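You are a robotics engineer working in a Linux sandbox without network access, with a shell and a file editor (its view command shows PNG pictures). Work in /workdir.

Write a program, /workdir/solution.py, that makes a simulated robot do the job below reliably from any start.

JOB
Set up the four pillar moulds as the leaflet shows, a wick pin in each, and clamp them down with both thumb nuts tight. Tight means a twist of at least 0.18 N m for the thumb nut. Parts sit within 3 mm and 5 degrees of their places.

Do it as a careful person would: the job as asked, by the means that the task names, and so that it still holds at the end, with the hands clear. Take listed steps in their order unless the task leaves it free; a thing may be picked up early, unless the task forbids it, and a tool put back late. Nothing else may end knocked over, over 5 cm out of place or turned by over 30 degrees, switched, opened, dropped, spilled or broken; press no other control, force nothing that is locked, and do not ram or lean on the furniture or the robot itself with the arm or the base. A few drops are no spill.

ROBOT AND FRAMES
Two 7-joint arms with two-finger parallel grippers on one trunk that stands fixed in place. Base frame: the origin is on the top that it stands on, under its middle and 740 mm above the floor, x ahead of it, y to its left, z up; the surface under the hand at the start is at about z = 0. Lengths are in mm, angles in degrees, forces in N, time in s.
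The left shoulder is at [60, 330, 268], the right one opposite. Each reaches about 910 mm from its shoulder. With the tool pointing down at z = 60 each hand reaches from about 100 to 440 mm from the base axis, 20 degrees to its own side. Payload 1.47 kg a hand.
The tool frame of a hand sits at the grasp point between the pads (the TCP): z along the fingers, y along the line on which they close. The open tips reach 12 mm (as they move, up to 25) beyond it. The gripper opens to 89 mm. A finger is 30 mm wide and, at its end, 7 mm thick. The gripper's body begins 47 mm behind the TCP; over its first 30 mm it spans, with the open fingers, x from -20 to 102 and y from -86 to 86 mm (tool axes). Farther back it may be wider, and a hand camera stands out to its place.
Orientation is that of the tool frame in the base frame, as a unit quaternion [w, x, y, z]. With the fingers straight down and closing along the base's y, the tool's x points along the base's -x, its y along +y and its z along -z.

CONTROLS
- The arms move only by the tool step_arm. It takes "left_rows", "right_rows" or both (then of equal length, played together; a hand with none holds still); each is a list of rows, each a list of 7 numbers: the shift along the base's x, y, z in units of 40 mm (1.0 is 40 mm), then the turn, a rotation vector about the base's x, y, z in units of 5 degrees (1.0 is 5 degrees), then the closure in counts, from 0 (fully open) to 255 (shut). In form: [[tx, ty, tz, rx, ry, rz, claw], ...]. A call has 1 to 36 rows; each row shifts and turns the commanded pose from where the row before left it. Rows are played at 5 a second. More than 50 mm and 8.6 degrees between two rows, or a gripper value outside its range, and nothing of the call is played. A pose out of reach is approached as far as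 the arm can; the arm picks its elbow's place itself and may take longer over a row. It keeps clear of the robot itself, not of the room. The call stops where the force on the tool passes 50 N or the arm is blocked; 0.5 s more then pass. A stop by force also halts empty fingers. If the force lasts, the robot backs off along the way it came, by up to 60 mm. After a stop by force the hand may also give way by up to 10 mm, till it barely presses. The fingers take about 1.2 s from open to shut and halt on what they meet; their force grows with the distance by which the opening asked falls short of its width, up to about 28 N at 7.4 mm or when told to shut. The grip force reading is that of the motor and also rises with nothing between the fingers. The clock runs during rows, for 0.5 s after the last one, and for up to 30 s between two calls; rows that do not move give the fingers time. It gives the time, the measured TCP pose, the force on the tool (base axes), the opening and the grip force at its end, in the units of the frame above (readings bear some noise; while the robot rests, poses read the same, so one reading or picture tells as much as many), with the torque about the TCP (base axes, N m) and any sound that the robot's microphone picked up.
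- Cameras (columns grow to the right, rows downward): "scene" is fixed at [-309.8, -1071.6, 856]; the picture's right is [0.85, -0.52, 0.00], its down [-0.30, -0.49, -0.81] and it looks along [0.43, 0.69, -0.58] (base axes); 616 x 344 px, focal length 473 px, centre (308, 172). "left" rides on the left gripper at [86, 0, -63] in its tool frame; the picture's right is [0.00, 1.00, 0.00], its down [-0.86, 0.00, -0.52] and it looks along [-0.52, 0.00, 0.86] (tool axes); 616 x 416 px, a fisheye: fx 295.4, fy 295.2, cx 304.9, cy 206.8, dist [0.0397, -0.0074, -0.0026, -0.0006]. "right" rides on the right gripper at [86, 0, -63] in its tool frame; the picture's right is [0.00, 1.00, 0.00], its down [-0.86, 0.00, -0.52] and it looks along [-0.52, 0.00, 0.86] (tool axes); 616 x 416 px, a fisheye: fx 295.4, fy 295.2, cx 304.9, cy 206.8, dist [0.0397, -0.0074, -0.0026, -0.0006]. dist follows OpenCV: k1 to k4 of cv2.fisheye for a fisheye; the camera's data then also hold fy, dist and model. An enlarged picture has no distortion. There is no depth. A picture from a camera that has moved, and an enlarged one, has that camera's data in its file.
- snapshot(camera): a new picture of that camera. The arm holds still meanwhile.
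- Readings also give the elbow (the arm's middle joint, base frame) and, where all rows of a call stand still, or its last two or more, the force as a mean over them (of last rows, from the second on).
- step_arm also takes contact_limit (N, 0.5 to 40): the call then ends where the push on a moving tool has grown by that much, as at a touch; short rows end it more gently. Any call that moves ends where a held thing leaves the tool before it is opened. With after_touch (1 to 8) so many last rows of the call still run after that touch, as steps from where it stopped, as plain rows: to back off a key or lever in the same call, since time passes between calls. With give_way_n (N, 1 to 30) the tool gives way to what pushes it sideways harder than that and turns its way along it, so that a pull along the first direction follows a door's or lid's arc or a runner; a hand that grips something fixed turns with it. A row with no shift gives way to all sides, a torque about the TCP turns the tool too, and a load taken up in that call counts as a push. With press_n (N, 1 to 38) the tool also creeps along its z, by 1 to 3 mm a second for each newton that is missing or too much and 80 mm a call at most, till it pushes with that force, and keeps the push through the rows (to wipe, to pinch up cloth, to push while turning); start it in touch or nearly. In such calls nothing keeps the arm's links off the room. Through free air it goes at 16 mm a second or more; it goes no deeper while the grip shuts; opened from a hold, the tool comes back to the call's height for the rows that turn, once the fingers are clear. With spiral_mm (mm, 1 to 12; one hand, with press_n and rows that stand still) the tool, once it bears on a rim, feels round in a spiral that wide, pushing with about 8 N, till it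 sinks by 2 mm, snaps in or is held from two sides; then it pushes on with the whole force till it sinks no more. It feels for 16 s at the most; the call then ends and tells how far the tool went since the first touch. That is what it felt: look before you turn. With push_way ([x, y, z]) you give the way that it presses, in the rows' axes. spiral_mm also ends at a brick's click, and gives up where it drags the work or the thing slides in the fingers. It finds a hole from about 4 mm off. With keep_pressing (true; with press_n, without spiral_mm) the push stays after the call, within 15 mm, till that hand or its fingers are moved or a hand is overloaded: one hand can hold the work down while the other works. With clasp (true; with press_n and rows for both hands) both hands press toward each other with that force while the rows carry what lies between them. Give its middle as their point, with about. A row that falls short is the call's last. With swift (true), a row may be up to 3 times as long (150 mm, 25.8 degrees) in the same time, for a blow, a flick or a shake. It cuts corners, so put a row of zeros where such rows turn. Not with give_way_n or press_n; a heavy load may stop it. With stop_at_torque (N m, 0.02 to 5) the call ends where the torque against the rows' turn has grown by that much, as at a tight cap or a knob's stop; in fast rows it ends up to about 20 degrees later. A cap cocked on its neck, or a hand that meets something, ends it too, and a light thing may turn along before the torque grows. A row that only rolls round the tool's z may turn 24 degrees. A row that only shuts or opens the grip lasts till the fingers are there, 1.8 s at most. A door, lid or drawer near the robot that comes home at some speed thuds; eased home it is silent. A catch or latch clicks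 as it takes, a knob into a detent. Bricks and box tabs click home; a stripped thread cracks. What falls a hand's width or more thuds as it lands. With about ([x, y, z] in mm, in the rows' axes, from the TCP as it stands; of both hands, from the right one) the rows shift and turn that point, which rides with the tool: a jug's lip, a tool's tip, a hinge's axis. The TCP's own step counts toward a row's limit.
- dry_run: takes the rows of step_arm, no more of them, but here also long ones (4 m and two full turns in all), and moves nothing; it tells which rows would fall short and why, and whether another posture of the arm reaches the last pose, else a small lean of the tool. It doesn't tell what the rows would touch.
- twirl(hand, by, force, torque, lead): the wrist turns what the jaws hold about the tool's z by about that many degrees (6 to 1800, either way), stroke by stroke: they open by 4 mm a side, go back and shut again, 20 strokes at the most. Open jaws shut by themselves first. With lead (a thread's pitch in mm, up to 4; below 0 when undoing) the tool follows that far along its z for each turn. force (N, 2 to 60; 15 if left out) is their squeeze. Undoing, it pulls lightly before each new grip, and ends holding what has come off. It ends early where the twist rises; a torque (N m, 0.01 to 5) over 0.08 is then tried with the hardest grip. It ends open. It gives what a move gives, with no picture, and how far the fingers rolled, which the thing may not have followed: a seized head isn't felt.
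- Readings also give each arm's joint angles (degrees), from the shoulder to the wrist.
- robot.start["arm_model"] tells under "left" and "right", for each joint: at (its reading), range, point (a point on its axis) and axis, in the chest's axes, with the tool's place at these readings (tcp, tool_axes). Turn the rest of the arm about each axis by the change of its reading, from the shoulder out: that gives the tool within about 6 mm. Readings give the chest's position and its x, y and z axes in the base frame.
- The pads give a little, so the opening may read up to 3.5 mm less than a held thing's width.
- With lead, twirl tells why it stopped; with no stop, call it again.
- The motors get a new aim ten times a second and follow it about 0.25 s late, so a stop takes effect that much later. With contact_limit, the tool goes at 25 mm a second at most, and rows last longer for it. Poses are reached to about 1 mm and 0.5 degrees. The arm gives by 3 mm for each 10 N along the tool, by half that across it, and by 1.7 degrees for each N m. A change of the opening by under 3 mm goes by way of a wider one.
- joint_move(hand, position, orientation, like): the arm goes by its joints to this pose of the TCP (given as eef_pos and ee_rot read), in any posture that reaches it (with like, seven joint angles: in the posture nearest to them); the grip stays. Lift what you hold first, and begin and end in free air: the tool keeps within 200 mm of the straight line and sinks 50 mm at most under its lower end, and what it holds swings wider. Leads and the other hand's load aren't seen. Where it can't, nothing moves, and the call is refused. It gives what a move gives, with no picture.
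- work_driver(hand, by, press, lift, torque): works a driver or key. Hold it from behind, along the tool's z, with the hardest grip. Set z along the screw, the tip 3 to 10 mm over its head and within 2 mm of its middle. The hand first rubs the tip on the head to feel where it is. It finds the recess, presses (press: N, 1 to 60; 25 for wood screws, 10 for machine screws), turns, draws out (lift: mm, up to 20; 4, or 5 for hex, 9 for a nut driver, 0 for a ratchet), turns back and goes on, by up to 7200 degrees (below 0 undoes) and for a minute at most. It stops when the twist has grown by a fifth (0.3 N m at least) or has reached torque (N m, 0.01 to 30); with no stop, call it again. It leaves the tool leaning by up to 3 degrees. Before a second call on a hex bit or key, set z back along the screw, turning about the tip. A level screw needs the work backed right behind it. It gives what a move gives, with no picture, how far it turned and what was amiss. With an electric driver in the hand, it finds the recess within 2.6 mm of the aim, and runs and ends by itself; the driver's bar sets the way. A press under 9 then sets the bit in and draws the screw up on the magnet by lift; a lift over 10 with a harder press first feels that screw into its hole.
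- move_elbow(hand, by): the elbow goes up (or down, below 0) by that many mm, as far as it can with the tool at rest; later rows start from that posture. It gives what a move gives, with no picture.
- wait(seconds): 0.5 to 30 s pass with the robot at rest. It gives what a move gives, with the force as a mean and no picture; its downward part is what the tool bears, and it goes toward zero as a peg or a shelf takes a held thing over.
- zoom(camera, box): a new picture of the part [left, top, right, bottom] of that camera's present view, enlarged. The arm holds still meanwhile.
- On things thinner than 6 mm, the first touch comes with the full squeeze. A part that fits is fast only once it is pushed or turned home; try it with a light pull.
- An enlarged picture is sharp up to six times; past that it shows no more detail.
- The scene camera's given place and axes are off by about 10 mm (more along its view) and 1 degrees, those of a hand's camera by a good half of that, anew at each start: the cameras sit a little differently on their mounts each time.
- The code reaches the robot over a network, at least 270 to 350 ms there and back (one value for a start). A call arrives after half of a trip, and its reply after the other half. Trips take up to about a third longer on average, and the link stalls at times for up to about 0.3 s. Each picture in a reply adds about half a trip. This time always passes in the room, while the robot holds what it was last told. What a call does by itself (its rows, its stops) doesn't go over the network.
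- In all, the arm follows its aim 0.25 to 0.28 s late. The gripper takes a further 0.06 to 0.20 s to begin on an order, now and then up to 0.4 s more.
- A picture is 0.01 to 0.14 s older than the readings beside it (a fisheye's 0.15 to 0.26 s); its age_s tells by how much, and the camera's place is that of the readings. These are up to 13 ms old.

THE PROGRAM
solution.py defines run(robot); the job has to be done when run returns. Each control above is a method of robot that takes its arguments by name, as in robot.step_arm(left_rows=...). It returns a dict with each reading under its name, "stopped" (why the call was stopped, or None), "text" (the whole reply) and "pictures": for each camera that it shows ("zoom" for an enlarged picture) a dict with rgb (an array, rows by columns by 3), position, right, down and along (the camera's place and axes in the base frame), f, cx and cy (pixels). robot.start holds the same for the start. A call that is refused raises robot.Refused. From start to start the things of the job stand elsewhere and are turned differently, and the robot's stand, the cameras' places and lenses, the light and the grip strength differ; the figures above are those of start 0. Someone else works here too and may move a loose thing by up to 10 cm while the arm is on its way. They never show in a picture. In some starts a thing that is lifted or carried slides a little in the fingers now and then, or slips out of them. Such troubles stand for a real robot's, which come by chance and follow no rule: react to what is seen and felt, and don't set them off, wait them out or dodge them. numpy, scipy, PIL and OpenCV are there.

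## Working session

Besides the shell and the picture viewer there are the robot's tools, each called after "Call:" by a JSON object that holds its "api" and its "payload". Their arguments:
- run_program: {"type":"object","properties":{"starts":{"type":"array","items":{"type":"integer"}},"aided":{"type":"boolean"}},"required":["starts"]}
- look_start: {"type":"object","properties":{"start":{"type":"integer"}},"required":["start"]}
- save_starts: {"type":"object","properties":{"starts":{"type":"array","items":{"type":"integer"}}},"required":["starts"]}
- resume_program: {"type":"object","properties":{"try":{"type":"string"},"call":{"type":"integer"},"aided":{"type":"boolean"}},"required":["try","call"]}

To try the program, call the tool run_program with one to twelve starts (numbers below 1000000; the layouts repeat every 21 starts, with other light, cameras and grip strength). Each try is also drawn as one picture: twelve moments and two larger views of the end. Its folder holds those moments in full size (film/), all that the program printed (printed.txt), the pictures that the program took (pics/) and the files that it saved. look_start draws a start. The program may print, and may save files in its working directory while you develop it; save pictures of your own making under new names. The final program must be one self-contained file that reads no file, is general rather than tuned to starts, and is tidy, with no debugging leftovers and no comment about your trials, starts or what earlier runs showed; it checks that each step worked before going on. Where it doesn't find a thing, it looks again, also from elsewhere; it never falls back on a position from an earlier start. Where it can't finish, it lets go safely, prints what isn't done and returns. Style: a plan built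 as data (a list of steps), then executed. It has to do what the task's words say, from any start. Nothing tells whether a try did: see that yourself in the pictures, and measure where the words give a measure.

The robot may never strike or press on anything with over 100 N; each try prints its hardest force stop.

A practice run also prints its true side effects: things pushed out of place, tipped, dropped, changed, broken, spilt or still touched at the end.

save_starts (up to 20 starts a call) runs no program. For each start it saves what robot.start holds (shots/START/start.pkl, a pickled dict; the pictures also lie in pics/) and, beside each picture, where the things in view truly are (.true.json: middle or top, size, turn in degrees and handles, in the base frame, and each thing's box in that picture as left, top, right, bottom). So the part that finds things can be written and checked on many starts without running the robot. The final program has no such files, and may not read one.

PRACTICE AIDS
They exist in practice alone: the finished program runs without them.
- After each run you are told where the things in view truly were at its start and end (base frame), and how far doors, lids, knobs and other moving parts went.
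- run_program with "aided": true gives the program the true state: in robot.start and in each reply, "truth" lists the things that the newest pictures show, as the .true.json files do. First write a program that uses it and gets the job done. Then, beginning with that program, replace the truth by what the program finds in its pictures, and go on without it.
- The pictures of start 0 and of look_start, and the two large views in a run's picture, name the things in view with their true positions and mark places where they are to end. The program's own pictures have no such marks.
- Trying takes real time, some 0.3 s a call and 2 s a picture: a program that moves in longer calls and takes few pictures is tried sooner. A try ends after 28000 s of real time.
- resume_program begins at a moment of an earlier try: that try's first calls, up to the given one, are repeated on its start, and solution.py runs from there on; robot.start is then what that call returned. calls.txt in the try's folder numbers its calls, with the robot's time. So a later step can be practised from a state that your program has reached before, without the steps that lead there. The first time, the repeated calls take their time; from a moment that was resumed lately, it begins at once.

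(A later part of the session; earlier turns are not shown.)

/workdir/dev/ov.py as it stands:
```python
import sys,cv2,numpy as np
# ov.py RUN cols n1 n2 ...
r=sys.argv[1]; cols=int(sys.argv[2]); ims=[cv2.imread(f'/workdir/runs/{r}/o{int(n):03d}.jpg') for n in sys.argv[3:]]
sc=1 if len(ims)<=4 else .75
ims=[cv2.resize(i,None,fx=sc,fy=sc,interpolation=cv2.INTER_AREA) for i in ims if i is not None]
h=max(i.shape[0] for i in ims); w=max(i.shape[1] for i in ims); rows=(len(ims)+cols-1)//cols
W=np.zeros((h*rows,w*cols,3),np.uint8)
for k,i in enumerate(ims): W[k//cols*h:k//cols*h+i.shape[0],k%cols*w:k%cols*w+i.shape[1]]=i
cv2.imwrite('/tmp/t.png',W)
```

```bash
cd /workdir; cat src/g_scene.py; cat dev/lib.py dev/dbg.py
```

```text
# ------------------------------------------------------ room, routes and grasps

TILTS = (0, -10, 10, -20, 20, -30, 30, -40, 40, -50, 50)
STEEPEST = 59.0      # the tilt up to which the hand can set a part down
TIPPING_ROLL = 53.0  # the bar tips off its side at 41 degrees
QUARTER_COST = 100.0 # the cost of a grasp that leaves its part a quarter turn off upright
PLAYS = (7, 3)       # the gap between each open finger and a part, as a rule and in a tight spot
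CARRY_Z = 50.0       # a load is carried this high over bare table
INNER_REACH = 230.0  # nearer to its base, an arm cannot point straight down


class Scene:
    """Where everything is."""

    def __init__(self):
        self.parts = []
        self.leaflet = None
        self.clutter = Clutter()

    def carve(self, views):
        """Learn from these views what room is free."""
        self.clutter.carve(views, self.parts, self.leaflet)

    def without(self, parts):
        scene = copy(self)
        scene.parts = [part for part in self.parts if part not in parts]
        return scene

    def of_kind(self, kind):
        return [part for part in self.parts if part.kind == kind]

    @property
    def plate(self):
        return self.of_kind("plate")[0]

    def floor(self, points):
        """The level of the table or the plate under points."""
        return self.plate.height * (self.plate.blocks()[0].beside(points) < 4)

    def blocks(self, without=()):
        return [block for part in self.parts if part not in without for block in part.blocks()]

    def blocks_near(self, part, at):
        """The blocks of all the other parts but those in the stack at a point."""
        return [block for block in self.blocks([part]) if not block.is_under(at)]

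    def relief(self, load):
        """How high things stand on each cell of the clutter's map."""
        cells = self.clutter.map
        leaflet = -clear_of_leaflet(self.leaflet, cells) / np.tan(np.radians(LEAFLET_LEAN))
        tops = [block.top * (block.beside(cells) < 2) for block in self.blocks([load]) + ROBOT_BLOCKS]
        return np.max([self.clutter.solid.sum(axis=0) * self.clutter.LEVEL, np.minimum(leaflet, 300), *tops], axis=0)

    def room(self, points, blocks):
        """The least distance from these points to anything that they could meet, the table left out."""
        low, high = points.min(axis=0), points.max(axis=0)
        middle, span = (low + high) / 2, np.linalg.norm((high - low)[:2]) / 2
        gaps = [block.distance(points).min() for block in [*blocks, *ROBOT_BLOCKS]
                if block.top > low[2] - 1 and block.beside(middle) < span + 30]
        if self.parts:
            back, along, up = self.leaflet.inverse().apply(points).T
            sine, cosine = np.sin(np.radians(LEAFLET_LEAN)), np.cos(np.radians(LEAFLET_LEAN))
            gaps += [outside(up * sine - back * cosine, np.abs(along) - LEAFLET_HALF, up - LEAFLET_LENGTH * cosine).min() - 3,
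                     self.leaflet.at[0] + LEAFLET_DEPTH - high[0], self.clutter.distance(points).min()]
        return float(min([30, *gaps]))


def arm_room(side, points):
    """How far these points of a hand stay outside the margins that the arms keep from their columns."""
    return min((np.hypot(*(points - at)[:, :2].T) - np.where((name != side) & (points[:, 2] > 150), 125, 80)).min()
               for name, at in SHOULDER.items())


def tool_yaw(pose):
    return heading(pose.axes[:, 1]) - 90


def spin(side, pose):
    """The tool's yaw against its arm's direction; the wrist cannot turn through 0."""
    return (tool_yaw(pose) - heading(pose.at - SHOULDER[side])) % 360


def turned_along(side, start, goal, points, shares):
    """Tool poses at these points, turned by these shares from the start's orientation to the goal's."""
    spins = [spin(side, pose) for pose in (start, goal)]
    leans = [turn_z(-tool_yaw(pose)) @ pose.axes for pose in (start, goal)]
    lean = turn_between(*leans)
    return [Pose(at, turn_z(heading(at - SHOULDER[side]) + np.interp(share, [0, 1], spins)) @ turn(share * lean) @ leans[0])
            for at, share in zip(points, shares)]


def eased_shares(side, start, goal, length, stride):
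    """Shares of a way that keep to a stride and to a gentle turn, with half steps at both ends."""
    leans = [turn_z(-tool_yaw(pose)) @ pose.axes for pose in (start, goal)]
    twist = np.diff([spin(side, pose) + heading(pose.at - SHOULDER[side]) for pose in (start, goal)])[0]
    count = int(max(length / stride, np.hypot(twist, np.linalg.norm(turn_between(*leans))) / 7)) + 3
    return np.interp(np.arange(count + 1), [0, 1, count - 1, count], [0, 0.5 / (count - 1), 1 - 0.5 / (count - 1), 1])


def arc(side, start, goal, height, pull):
    """Poses that go up, swing about the arm's base, drawn in by `pull`, and come down."""
    ends = np.array([(apart(pose.at, SHOULDER[side]), heading(pose.at - SHOULDER[side]), max(pose.at[2], height))
                     for pose in (start, goal)])
    ends[0, 0] += 20 * (ends[0, 0] < 150 and start.at[2] < height - 60)      # rise away from the arm's own column
    outward, around, rise = ends[1] - ends[0]
    length = np.linalg.norm([abs(outward) + 3.2 * abs(pull), np.radians(around) * ends[:, 0].max(), rise])
    shares = eased_shares(side, start, goal, length, 36)
    points = [SHOULDER[side] * [1, 1, 0] + turn_z(direction) @ [radius - pull * np.sin(np.pi * share), 0, z]
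              for share, (radius, direction, z) in zip(shares, ends[0] + np.outer(shares, ends[1] - ends[0]))]
    return turned_along(side, start, goal, points, shares) + [goal]


def carrying_costs(scene, side, relief, points, load):
    """For each cell, the harm that a load would do if it fell there; `points` are it and the hand, from the TCP."""
    cells, size = scene.clutter.map, CELL * Clutter.STRIDE
    radii, heights = np.hypot(*points[:, :2].T), points[:, 2] - points[:, 2].min()
    fall = np.full(relief.shape, CARRY_Z)
    for level in (40, 80, 110, 135, 200):
        gaps = ndimage.distance_transform_edt(relief < level, size)
        for radius in np.arange(0, radii.max(), 12):
            fall = np.maximum(fall, (gaps < radius + 24) * (level + 30 - heights[radii >= radius].min()))
    nearness = np.clip(1 - (ndimage.distance_transform_edt(relief == 0, size) - load.radius) / 50, 0, 1)
    on_plate = scene.plate.blocks()[0].beside(cells) < load.radius + 10
    own, other = (np.linalg.norm((cells - SHOULDER[name])[..., :2], axis=2) for name in (side, OTHER[side]))
    out_of_reach = np.max([0 * own, INNER_REACH - 8 - own, INNER_REACH + 40 - other, own - 700, -60 - cells[..., 0]], axis=0)
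    return fall / CARRY_Z * (1 + 3 * nearness ** 2 + 2 * on_plate) + out_of_reach / 2


def low_way(scene, side, start, goal, body, load):
    """Poses that carry a load low, slowly and over bare table as far as can be."""
    relief = scene.relief(load)
    cells, costs = scene.clutter.map[::2, ::2], carrying_costs(scene, side, relief, body @ start.axes.T, load)[::2, ::2]
    ends = [np.unravel_index(np.argmin(np.linalg.norm(cells - pose.at, axis=2)), costs.shape) for pose in (start, goal)]
    path = np.vstack([start.at, cells[cheapest_path(costs, *ends)][1:-1], goal.at]) * [1, 1, 0]
    path[1:-1] = ndimage.gaussian_filter1d(path, 2, axis=0, mode="nearest")[1:-1]
    covered = np.concatenate([[0], np.cumsum(np.linalg.norm(np.diff(path, axis=0), axis=1))])
    shares = eased_shares(side, start, goal, covered[-1], 20)
    along = shares * covered[-1]
    poses = turned_along(side, start, goal, np.column_stack([np.interp(along, covered, row) for row in path.T]), shares)
    ceiling = np.maximum(ndimage.maximum_filter(relief, 7) + 22, CARRY_Z)
    least = np.array([(scene.clutter.under(ceiling, points) - points[:, 2]).max() for points in (pose.apply(body) for pose in poses)])
    least[[0, -1]] = np.maximum(least[[0, -1]], [start.at[2], goal.at[2]])
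    heights = (ndimage.maximum_filter1d(least, 3) - 1.2 * np.abs(along[:, None] - along)).max(axis=1)
    return [pose.shifted(UP * z) for pose, z in zip(poses, heights)] + [goal]


def routes(scene, side, start, goal, body, load):
    """Ways from one pose to another on which the hand and its load (`body`) touch nothing, the best first."""
    blocks = scene.blocks([load])
    lowest = STUD_TOP + 12 - min(pose.apply(body)[:, 2].min() - pose.at[2] for pose in (start, goal))
    at_ends = min(12, *(scene.room(pose.apply(body), blocks) - 1 for pose in (start, goal)))
    arcs = ((0, 0), (0, 70), (0, 130), (0, -70), (290, 0), (290, 70), (360, 0), (290, 150), (360, 100), (360, -100), (420, 60))
    for poses in chain([low_way(scene, side, start, goal, body, load)] if load else [],
                       (arc(side, start, goal, max(height, lowest), pull) for height, pull in arcs)):
        if all(posture(side, pose) for pose in poses[::2]) \
                and all(arm_room(side, pose.apply(body)) > -8 for pose in poses) \
                and all(scene.room(pose.apply(body), blocks) >= at_ends for pose in poses):
            yield poses


def open_width(part, play):
    return min(FULL_OPENING, round(part.width + 2 * play))


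def grip_pose(part, frame, tips, tilt):
    """The tool with its pads about a frame's z and their lowest corner at the height `tips` in it."""
    tool = tool_pose(UP * tips, 0, tilt)
    along, (sine, cosine) = tool.axes[:, 2], np.abs(tool.axes[2, ::2])
    ahead = min(part.height / 3, 12) * sine
    if sine and part.kind != "bar":              # a low part is held near that corner
        ahead = max(ahead, 15 * cosine - part.height / 6 * cosine / sine)
    return frame @ tool.shifted(UP * 15 * sine - along * (tip_reach(part.width) + 0.4) + ahead * unit(along * [1, 1, 0]))


def grips(scene, part, tilt, play):
    """Tool poses of about this tilt in which the fingers would hold a part as it now lies."""
    pose = part.pose
    if part.kind == "bar":
        tips = GRIP_Z["bar"] - part.height / 2 if part.upright else 2.0      # to be tipped, it must stand out
        return [grip_pose(part, Pose(part.middle, turn_z(pose.yaw + flip)), tips, tilt) for flip in (0, 180)]
    if part.upright or pose.lean > 160:
        at, tips = (pose.at, GRIP_Z[part.kind]) if part.upright else (part.flipped(pose).at, 2.0)
        return [grip_pose(part, Pose(at, turn_z(yaw)), tips, tilt) for yaw in range(0, 360, 10)]
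    ends = [pose, part.flipped(pose)] if part.kind == "tube" else [pose]
    heights = {"pin": (14, 26, 38, 50, 62), "tube": (50, 30)}.get(part.kind, [GRIP_Z[part.kind]])
    pads = np.concatenate([hull for gap in (0, play) for hull in finger_hulls(open_width(part, gap))[:2]])
    poses = []
    for end, facing, roll, tips in product(ends, (1, -1), (0, 20, -20), heights):
        axis, slant = end.axes[:, 2], end.lean - tilt           # the tool's angle to that axis
        if not 0 < slant < (100 if part.kind == "tube" else 125):
            continue
        across = turn(axis * roll) @ unit(np.cross(UP, axis)) * facing
        raised = np.cross(axis, across) * facing                # across the axis too, and away from the table
        tool = grip_pose(part, Pose(end.at, np.column_stack([np.cross(across, axis), across, axis])), tips, -facing * slant)
        corners = tool.apply(pads)
        depth = -((corners - end.at) @ raised).min()
        least = max((scene.floor(corners) + 1.3 - corners[:, 2]).max(), 0) / raised[2]
        for lift in (least, depth - 6) if depth - least > 10 and play < PLAYS[0] else (least,):
            if depth - lift > (2.5 if part.kind == "pin" else 5.9) and part.distance(end, tool.apply(BODY_POINTS) + raised * lift) > 4:
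                poses.append(tool.shifted(raised * lift))
    return poses


def landings(part, hold):
    """Orientations of the tool in which a part, held like this, can be stood on the table, the best first.

    Each comes with the quarter turns by which the part is then still off upright.  A bar held on
    its side is leant past its tipping point, so that it settles on its broad face.
    """
    axis = hold.axes[:, 2]
    if part.kind == "bar" and abs(axis[1]) > 0.7:
        level = turn_y(np.degrees(np.arctan(hold.axes[2, 0] / hold.axes[0, 0]))) @ POINTING_DOWN
        return [(0, turn([roll, 0, 0]) @ level) for roll in (-TIPPING_ROLL, TIPPING_ROLL)]
    slant = np.degrees(np.arctan2(axis[0], -axis[2]))
    tilts = slant - np.copysign([0, 90, 180], slant)
    return [(quarters, turn_y(tilt) @ POINTING_DOWN) for quarters, tilt in enumerate(tilts) if abs(tilt) < STEEPEST]


def setting_down(part, hold, seat):
    """Tool poses that bring a part, held like this, to a seat; it may be turned there as far as it is alike all round."""
    yaws = (0, 180) if part.kind == "bar" else range(0, 360, 10)
    return [Pose(seat.at, turn_z(yaw) @ seat.axes) @ hold.inverse() for yaw in yaws]


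def rated(scene, part, side, tools, play, at):
    """Those of the tool poses that have room and reach, each with its cost; the part is at `at` meanwhile."""
    blocks = scene.blocks_near(part, at)
    hands = [hand_points(open_width(part, gap), 5) for gap in (0, play)]
    options = []
    for tool in tools:
        if not 8 < spin(side, tool) < 352:
            continue
        shut, spread = (tool.apply(points) for points in hands)
        margin = min(arm_room(side, spread + UP * rise) for rise in (0, 110))
        room = min(scene.room(points, blocks) for points in (shut, spread)) if margin > -6 and shut[:, 2].min() > 1 else 0
        postures = [posture(side, tool.shifted(UP * rise)) for rise in (0, 160)] if room >= 0.4 * play else [None]
        if all(postures):
            strain = max(found.strain for found in postures)
            crowding = max(20 - room, 0) ** 2 / 8 + max(12 - margin, 0) + 0.3 * max(250 - apart(tool.at, SHOULDER[OTHER[side]]), 0)
            hidden = hidden_by(blocks, tool.apply(CAMERA_ON_TOOL.at) + UP * 20, np.array([at + UP * 10]))[0]
            options.append((tool, crowding + 12 * hidden + 0.06 * strain + 0.4 * max(strain - 90, 0)))
    return options


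@dataclass
class Grasp:
    part: Part
    side: str
    pick: Pose           # the tool where it takes the part
    drop: Pose           # and where it lets go, if that is settled
    play: int
    cost: float

    def is_like(self, other):
        return self.side == other.side and apart(self.pick.at, other.pick.at) < 20 \
            and np.linalg.norm(turn_between(self.pick.axes, other.pick.axes)) < 25


def grasps(scene, part, seat, tilts, busy):
    """Ways to take a part and, if a seat is given, to bring it there; the best first.  `busy` is the side now at work."""
    found = []
    for play, tilt in product(PLAYS, tilts):
        least = 0.8 * abs(tilt) + 6 * (PLAYS[0] - play)
        if found and min(grasp.cost for grasp in found) < least - 3:
            continue
        tools = grips(scene, part, tilt, play)
        for side in SIDES:
            picks = rated(scene, part, side, tools, play, part.middle)
            drops = [(None, 0)]
            if picks and seat:
                hold = picks[0][0].inverse() @ Pose(part.pose.at, turn_z(part.pose.yaw if part.kind == "bar" else 0))
                drops = rated(scene, part, side, setting_down(part, hold, seat), 5, seat.at)
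            for pick, pick_cost in picks if drops else ():
                costs = [cost + (0.015 * abs(spin(side, drop) - spin(side, pick)) if drop else 0) for drop, cost in drops]
                total = least + pick_cost + min(costs) + 0.8 * max(180 - pick.lean - abs(tilt), 0) + 3 * (side != busy)
                if not part.upright:
                    quarters, axes = landings(part, part.hold_in(pick))[0]
                    total += QUARTER_COST * quarters + 0.3 * (180 - Pose(pick.at, axes).lean)
                found.append(Grasp(part, side, pick, drops[np.argmin(costs)][0], play, total))
    distinct = []
    for grasp in sorted(found, key=lambda grasp: grasp.cost):
        if not any(grasp.is_like(other) for other in distinct):
            distinct.append(grasp)
    return distinct


def free_spots(scene, part, side):
    """Places on the table where an arm has room all round to put a part down, the best first."""
    spots = MAP[::15, ::15].reshape(-1, 3)
    reach = {name: np.linalg.norm((spots - at)[:, :2], axis=1) for name, at in SHOULDER.items()}
    spots = spots[(spots[:, 0] > 150) & (np.abs(spots[:, 1]) < 450) & (reach[side] > 235) & (reach[OTHER[side]] > 280)]
    blocks = scene.blocks([part]) + ROBOT_BLOCKS
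    room = np.min([*(block.beside(spots) for block in blocks), scene.clutter.distance(spots),
                   clear_of_leaflet(scene.leaflet, spots), scene.leaflet.at[0] + 60 - spots[:, 0]], axis=0)
    merit = np.minimum(room, 110) - 0.06 * np.linalg.norm(spots - scene.plate.pose.at, axis=1)
    return [spots[index] for index in np.argsort(-merit) if room[index] > part.radius + 25]


import glob,sys,os,pickle,time
os.environ.setdefault('OMP_NUM_THREADS','1')
def log(*a,**k): pass
for f in sorted(glob.glob('/workdir/src/*.py')): exec(compile(open(f).read(),f,'exec'))
sys.path.insert(0,'/workdir/dev')
from truth import load
np.set_printoptions(precision=2,suppress=True,linewidth=170)
def overlay(view,items,scale=1):
    im=cv2.resize(view.rgb,None,fx=scale,fy=scale,interpolation=cv2.INTER_CUBIC).copy()
    m=cv2.resize(view.open_pixels,None,fx=scale,fy=scale,interpolation=cv2.INTER_NEAREST)
    cv2.drawContours(im,cv2.findContours(m,cv2.RETR_LIST,cv2.CHAIN_APPROX_NONE)[0],-1,(0,255,255),1)
    for shape,pose in items:
        P=shape.seen_from(pose.inverse().apply(view.eye.at),np.linalg.norm(view.eye.at-pose.at)<.45*view.focal[0])[0]
        for u,v in (view.project(pose.apply(P))+.5)*scale-.5:
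            if 0<=u<im.shape[1] and 0<=v<im.shape[0]: cv2.circle(im,(int(round(u)),int(round(v))),1,(255,0,255),-1)
    return im
def save(ims,cols=3,out='/tmp/t.png'):
    h=max(i.shape[0] for i in ims); w=max(i.shape[1] for i in ims); cols=min(cols,len(ims)); rows=(len(ims)+cols-1)//cols
    W=np.zeros((h*rows,w*cols,3),np.uint8)
    for k,i in enumerate(ims):
        if i.ndim==2: i=np.dstack([i]*3)
        W[k//cols*h:k//cols*h+i.shape[0],k%cols*w:k%cols*w+i.shape[1]]=np.clip(i,0,255)
    cv2.imwrite(out,W[...,::-1])

def getv(run,n):
    d=pickle.load(open(f'/workdir/runs/{run}/v{n:03d}.pkl','rb')); d['rgb']=cv2.imdecode(d['rgb'],1); m=Mount(); m.error=d['error']; return View(d,m,d['opening']),[Pose(*p) for p in d['poses']]
def crop(v,items,c,half,scale):
    im=overlay(v,items,scale); u=(v.project(np.array(c,float))*scale).astype(int); h=half*scale
    im=cv2.copyMakeBorder(im,h,h,h,h,0); return im[max(u[1],0):u[1]+2*h,max(u[0],0):u[0]+2*h]
def survey_views(s):
    d,T=load(s); M={k:Mount() for k in SIDES}
    for k,e in pickle.load(open(f'/workdir/data/mount{s}.pkl','rb')).items(): M[k].error=e
    return [View(v['pic'],M[v['hand']]) for v in d['views']],T
def mosaic(V,z=0):
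    L=[from_above(v,v.rgb,z) for v in V]; g=np.stack(np.meshgrid(MAP_X,MAP_Y),-1)
    D=np.array([np.where(seen,np.linalg.norm(g-v.eye.at[:2],axis=2),1e4) for v,(im,seen) in zip(V,L)])
    A=np.array([im for im,_ in L]); k=D.argmin(0)
    return np.take_along_axis(A,k[None,...,None],0)[0]*(D.min(0)<1e4)[...,None].astype(np.uint8)
def survey_parts(s):
    P,L=pickle.load(open(f'/workdir/data/parts{s}.pkl','rb')); return [Part(k,c,Pose(a,x)) for k,c,a,x in P],Pose(*L)
def load_state(run,call):
    S=pickle.load(open(f'/workdir/runs/{run}/s{call:04d}.pkl','rb')); sc=Scene()
    sc.parts=[Part(k,c,Pose(*p)) for k,c,p in S['parts']]; sc.leaflet=Pose(*S['leaflet'])
    c=sc.clutter; c.counts[:,1]=2*(np.unpackbits(S['solid'])[:np.prod(S['shape'])].reshape(S['shape'])[:26]==0); c.forget([])
    return sc,S
def height_map(sc):
    h=sc.clutter.solid.sum(0)*12; im=cv2.applyColorMap(np.uint8(np.clip(h,0,255)),cv2.COLORMAP_JET)[...,::-1].copy(); im[h==0]=255
    for b in sc.blocks()+ROBOT_BLOCKS: im[np.abs(b.beside(sc.clutter.map))<2.5]=0
    return cv2.resize(im,None,fx=2,fy=2,interpolation=cv2.INTER_NEAREST).transpose(1,0,2)[::-1,::-1]
def why(sc,part,side,tool,play=7):
    pts=np.vstack([tool.apply(hand_points(open_width(part,g),5)) for g in (0,play)])
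    blocks=[b for b in sc.blocks([part]) if not b.is_under(part.pose.at)]
    back,along,up=sc.leaflet.inverse().apply(pts).T; s,c=np.sin(np.radians(LEAFLET_LEAN)),np.cos(np.radians(LEAFLET_LEAN))
    P=[posture(side,tool.shifted(UP*r)) for r in (0,160)]
    return dict(spin=spin(side,tool),parts=min(b.distance(pts).min() for b in blocks),robot=min(b.distance(pts).min() for b in ROBOT_BLOCKS),
      leaf=outside(up*s-back*c,np.abs(along)-LEAFLET_HALF,up-LEAFLET_LENGTH*c).min()-3,wall=sc.leaflet.at[0]+LEAFLET_DEPTH-pts[:,0].max(),clut=sc.clutter.distance(pts).min(),
      arm=min(arm_room(side,pts+UP*r) for r in (0,110)),low=pts[:,2].min(),strain=max(p.strain for p in P) if all(P) else -1)
def run_views(run,S=None):
    V=[];sides=[]
    for l in open(f'/workdir/runs/{run}/log.txt'):
        if l.startswith('station'): sides.append((l.split()[1],int(l.split('[')[-1].split(']')[0])))
        elif l.startswith('found'): break
    M={s:Mount() for s in SIDES}
    for side,n in sides:
        v=getv(run,n)[0]; v.mount=M[side]
        if S: v.mount.error=S['arms'][side][0]; v.open_pixels=v.mask_hand()
        V.append(v)
    return V,M
def first_state(run): return load_state(run,int(sorted(glob.glob(f'/workdir/runs/{run}/s0*.pkl'))[0][-8:-4]))
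def rough_views(run):
    """station views with the mounts as they are after the first calibration (cached)"""
    views,M=run_views(run); f=f'/workdir/data/rough_{run}.pkl'
    if not os.path.exists(f):
        learn_mounts(list(M.values()), views, rough_rings(views), ((16, 0.3), (6, 0.5), (3, 0.7))); pickle.dump({k:m.error for k,m in M.items()},open(f,'wb'))
    for k,e in pickle.load(open(f,'rb')).items(): M[k].error=e
    for v in views: v.open_pixels=v.mask_hand()
    return views
import types
def job_of(sc,S):
    j=Job.__new__(Job); j.scene=sc; j.hands=types.SimpleNamespace(side=S['side'],load=None,scene=sc); j.filled={k:sc.parts[i] for k,i in S['filled'].items()}; j.lost=[]; j.vouched=[]; return j
def states(run): return [int(f[-8:-4]) for f in sorted(glob.glob(f'/workdir/runs/{run}/s[0-9]*.pkl'))]
import pickle
np.set_printoptions(precision=2,suppress=True,linewidth=200)
_N=[0]
_C=[0]; _call=Link.call
def _counted(self,control,**k):
    _C[0]+=1; r=_call(self,control,**k); side=k.get('hand') or ('left' if 'left_rows' in k else 'right' if 'right_rows' in k else None)
    if side and 'left_eef_pos' in r:
        f=lambda n:' '.join('%.0f'%x for x in r[side+'_'+n])
        open('joints.txt','a').write('%d %.0f %s %s | %s | %s | %s | %s | %s\n'%(_C[0],r['time'],control,side,f('eef_pos'),f('joint angles'),f('elbow'),f('ft_force'),(r['stopped'] or '')[:70]))
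    return r
Link.call=_counted
def _P(p): return (p.at,p.axes)
def dump_state(job):
    h=job.hands; sc=job.scene
    pickle.dump(dict(load=h.load and sc.parts.index(h.load),parts=[(p.kind,p.colour,_P(p.pose)) for p in sc.parts],leaflet=_P(sc.leaflet),solid=np.packbits(sc.clutter.solid),shape=sc.clutter.solid.shape,
        filled={k:sc.parts.index(p) for k,p in job.filled.items()},side=h.arm and h.arm.side,
        arms={s:(a.mount.error,np.mean(a.biases,axis=0),a.claw,{k:v for k,v in a.lens.items() if k!='rgb'}) for s,a in h.arms.items()}),open('s%04d.pkl'%_C[0],'wb'))
def log(*a,view=None,items=(),quiet=False,job=None):
    if quiet: return
    tag=''
    if job: dump_state(job); tag='call %d t=%d'%(_C[0],job.hands.link.readings['time'])
    if view is not None:
        _N[0]+=1; tag='[%03d]'%_N[0]
        im=view.rgb.copy()
        cv2.drawContours(im,cv2.findContours(view.open_pixels,cv2.RETR_LIST,cv2.CHAIN_APPROX_NONE)[0],-1,(0,255,255),1)
        for shape,pose in items:
            P=shape.seen_from(pose.inverse().apply(view.eye.at),np.linalg.norm(view.eye.at-pose.at)<.45*view.focal[0])[0]
            if len(P):
              for u,v in view.project(pose.apply(P)):
                if 0<=u<im.shape[1] and 0<=v<im.shape[0]: cv2.circle(im,(int(round(u)),int(round(v))),1,(255,0,255),-1)
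        cv2.putText(im,tag+str(a[0]),(5,20),0,.7,(255,255,0),2)
        cv2.imwrite('o%03d.jpg'%_N[0],im[...,::-1])
        pickle.dump(dict(rgb=cv2.imencode('.jpg',view.rgb,[cv2.IMWRITE_JPEG_QUALITY,98,cv2.IMWRITE_JPEG_SAMPLING_FACTOR,cv2.IMWRITE_JPEG_SAMPLING_FACTOR_444])[1].ravel(),position=view.given.at,right=view.given.axes[:,0],down=view.given.axes[:,1],along=view.given.axes[:,2],f=view.focal[0],fy=view.focal[1],cx=view.centre[0],cy=view.centre[1],dist=view.distortion,model='fisheye' if view.distortion is not None else None,error=view.mount.error,opening=view.opening,poses=[(p.at,p.axes) for _,p in items]),open('v%03d.pkl'%_N[0],'wb'))
    open('log.txt','a').write(' '.join(str(round(x,2)) if isinstance(x,float) else str(x) for x in (*a,tag))+'\n')
```

```bash
cd /workdir; grep -n "nut" runs/026_start91/log.txt | cut -c1-220 | head -70; python3 dev/ov.py 026_start91 2 121 126 127 128
```

```text
39:found nut [102.62 488.76   0.  ] 0.0 0.98 
40:found nut [ 79.35 -10.35   0.  ] 0.0 0.95 
227:STEP screw on the nut at the red end call 585 t=1103
228:== nut left 16.52 -100.0 20.0 1118.9 [-29. -55. -48. 162. -29.  84.  34.] 
229:see nut [-0.28  0.08  0.  ] 0.93 [106]
230:see nut [-0.07  0.23  0.  ] 0.83 [107]
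234:== nut left 0.52 0.0 0.0 1154.0 [  87.  -44.  -33.  164.  -27.   58. -104.] 
235:see nut [-0.81  0.71  0.  ] 0.94 [109]
236:see nut [-0.41 -0.21  0.  ] 0.88 [110]
250:STEP run down the nut at the red end call 639 t=1233
257:STEP screw on the nut at the blue end call 651 t=1342
258:== nut left 59.97 -10.0 30.0 1356.1 [  91.   -6.  -21.  140.   26.   64. -135.] 
259:see nut [ 1.39 -2.12  0.  ] 0.13 [121]
260:TROUBLE the nut is not where it was 
269:again ['nut'] 
270:study nut [78.8  -9.91 -0.28] 0.07 4.52 0.51 1.0 [126]
271:study nut [78.8  -9.91 -0.28] 0.07 4.52 0.51 1.0 [127]
272:study nut [78.8  -9.91 -0.28] 0.07 4.52 0.51 1.0 [128]
273:likely nut [ 79.6  -10.28   8.4 ] 0.0 0.98 1.0 
274:likely nut [464.71 160.31   8.4 ] 0.0 0.44 1.0 
275:likely nut [486.38 161.19   8.4 ] 0.0 0.43 1.0 
276:likely nut [459.89 -29.43   8.4 ] 0.0 0.4 1.0 
277:likely nut [467.02 144.3    8.4 ] 0.0 0.36 1.0 
278:likely nut [357.1  112.12  24.4 ] 0.0 0.77 0.33 
279:study nut [465.85 163.12  -1.86] -0.01 4.0 0.27 1.0 [129]
280:study nut [465.85 163.12  -1.86] -0.01 4.0 0.27 1.0 [130]
281:study nut [465.85 163.12  -1.86] -0.01 4.0 0.27 1.0 [131]
284:study nut [461.38 -26.47   7.71] 0.02 1.88 0.28 1.0 [132]
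285:study nut [461.38 -26.47   7.71] 0.02 1.88 0.28 1.0 [133]
286:study nut [461.38 -26.47   7.71] 0.02 1.88 0.28 1.0 [134]
287:study nut [349.64 100.24  42.8 ] -111.05 102.06 0.44 0.74 [135]
288:study nut [349.64 100.24  42.8 ] -111.05 102.06 0.44 0.74 [136]
289:study nut [349.64 100.24  42.8 ] -111.05 102.06 0.44 0.74 [137]
312:again ['nut'] 
313:likely nut [ 79.55 -10.27   8.4 ] 0.0 0.97 1.0 
314:likely nut [460.09 -29.03   8.4 ] 0.0 0.42 1.0 
315:likely nut [367.37 264.76  24.4 ] 0.0 0.63 0.61 
316:likely nut [486.86 162.49   8.4 ] 0.0 0.37 1.0 
318:study nut [351.56 254.6   42.29] 1.18 89.61 0.55 0.46 [154]
319:study nut [351.56 254.6   42.29] 1.18 89.61 0.55 0.46 [155]
320:study nut [351.56 254.6   42.29] 1.18 89.61 0.55 0.46 [156]
321:study nut [486.45 156.59  12.42] -90.25 90.5 0.49 1.0 [157]
322:study nut [486.45 156.59  12.42] -90.25 90.5 0.49 1.0 [158]
323:study nut [486.45 156.59  12.42] -90.25 90.5 0.49 1.0 [159]
340:again ['nut'] 
341:likely nut [ 79.55 -10.27   8.4 ] 0.0 0.97 1.0 
342:likely nut [379.51 -20.32  24.4 ] 0.0 0.42 1.0 
343:likely nut [349.1  646.24   8.4 ] 0.0 0.38 1.0 
344:likely nut [367.21 264.54  24.4 ] 0.0 0.55 0.61 
345:study nut [372.73 -24.59  11.98] -89.22 81.39 0.51 0.63 [174]
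346:study nut [372.73 -24.59  11.98] -89.22 81.39 0.51 0.63 [175]
347:study nut [372.73 -24.59  11.98] -89.22 81.39 0.51 0.63 [176]
348:study nut [347.69 649.61  -1.61] -0.0 1.46 0.45 1.0 [177]
349:study nut [347.69 649.61  -1.61] -0.0 1.46 0.45 1.0 [178]
350:study nut [347.69 649.61  -1.61] -0.0 1.46 0.45 1.0 [179]
```

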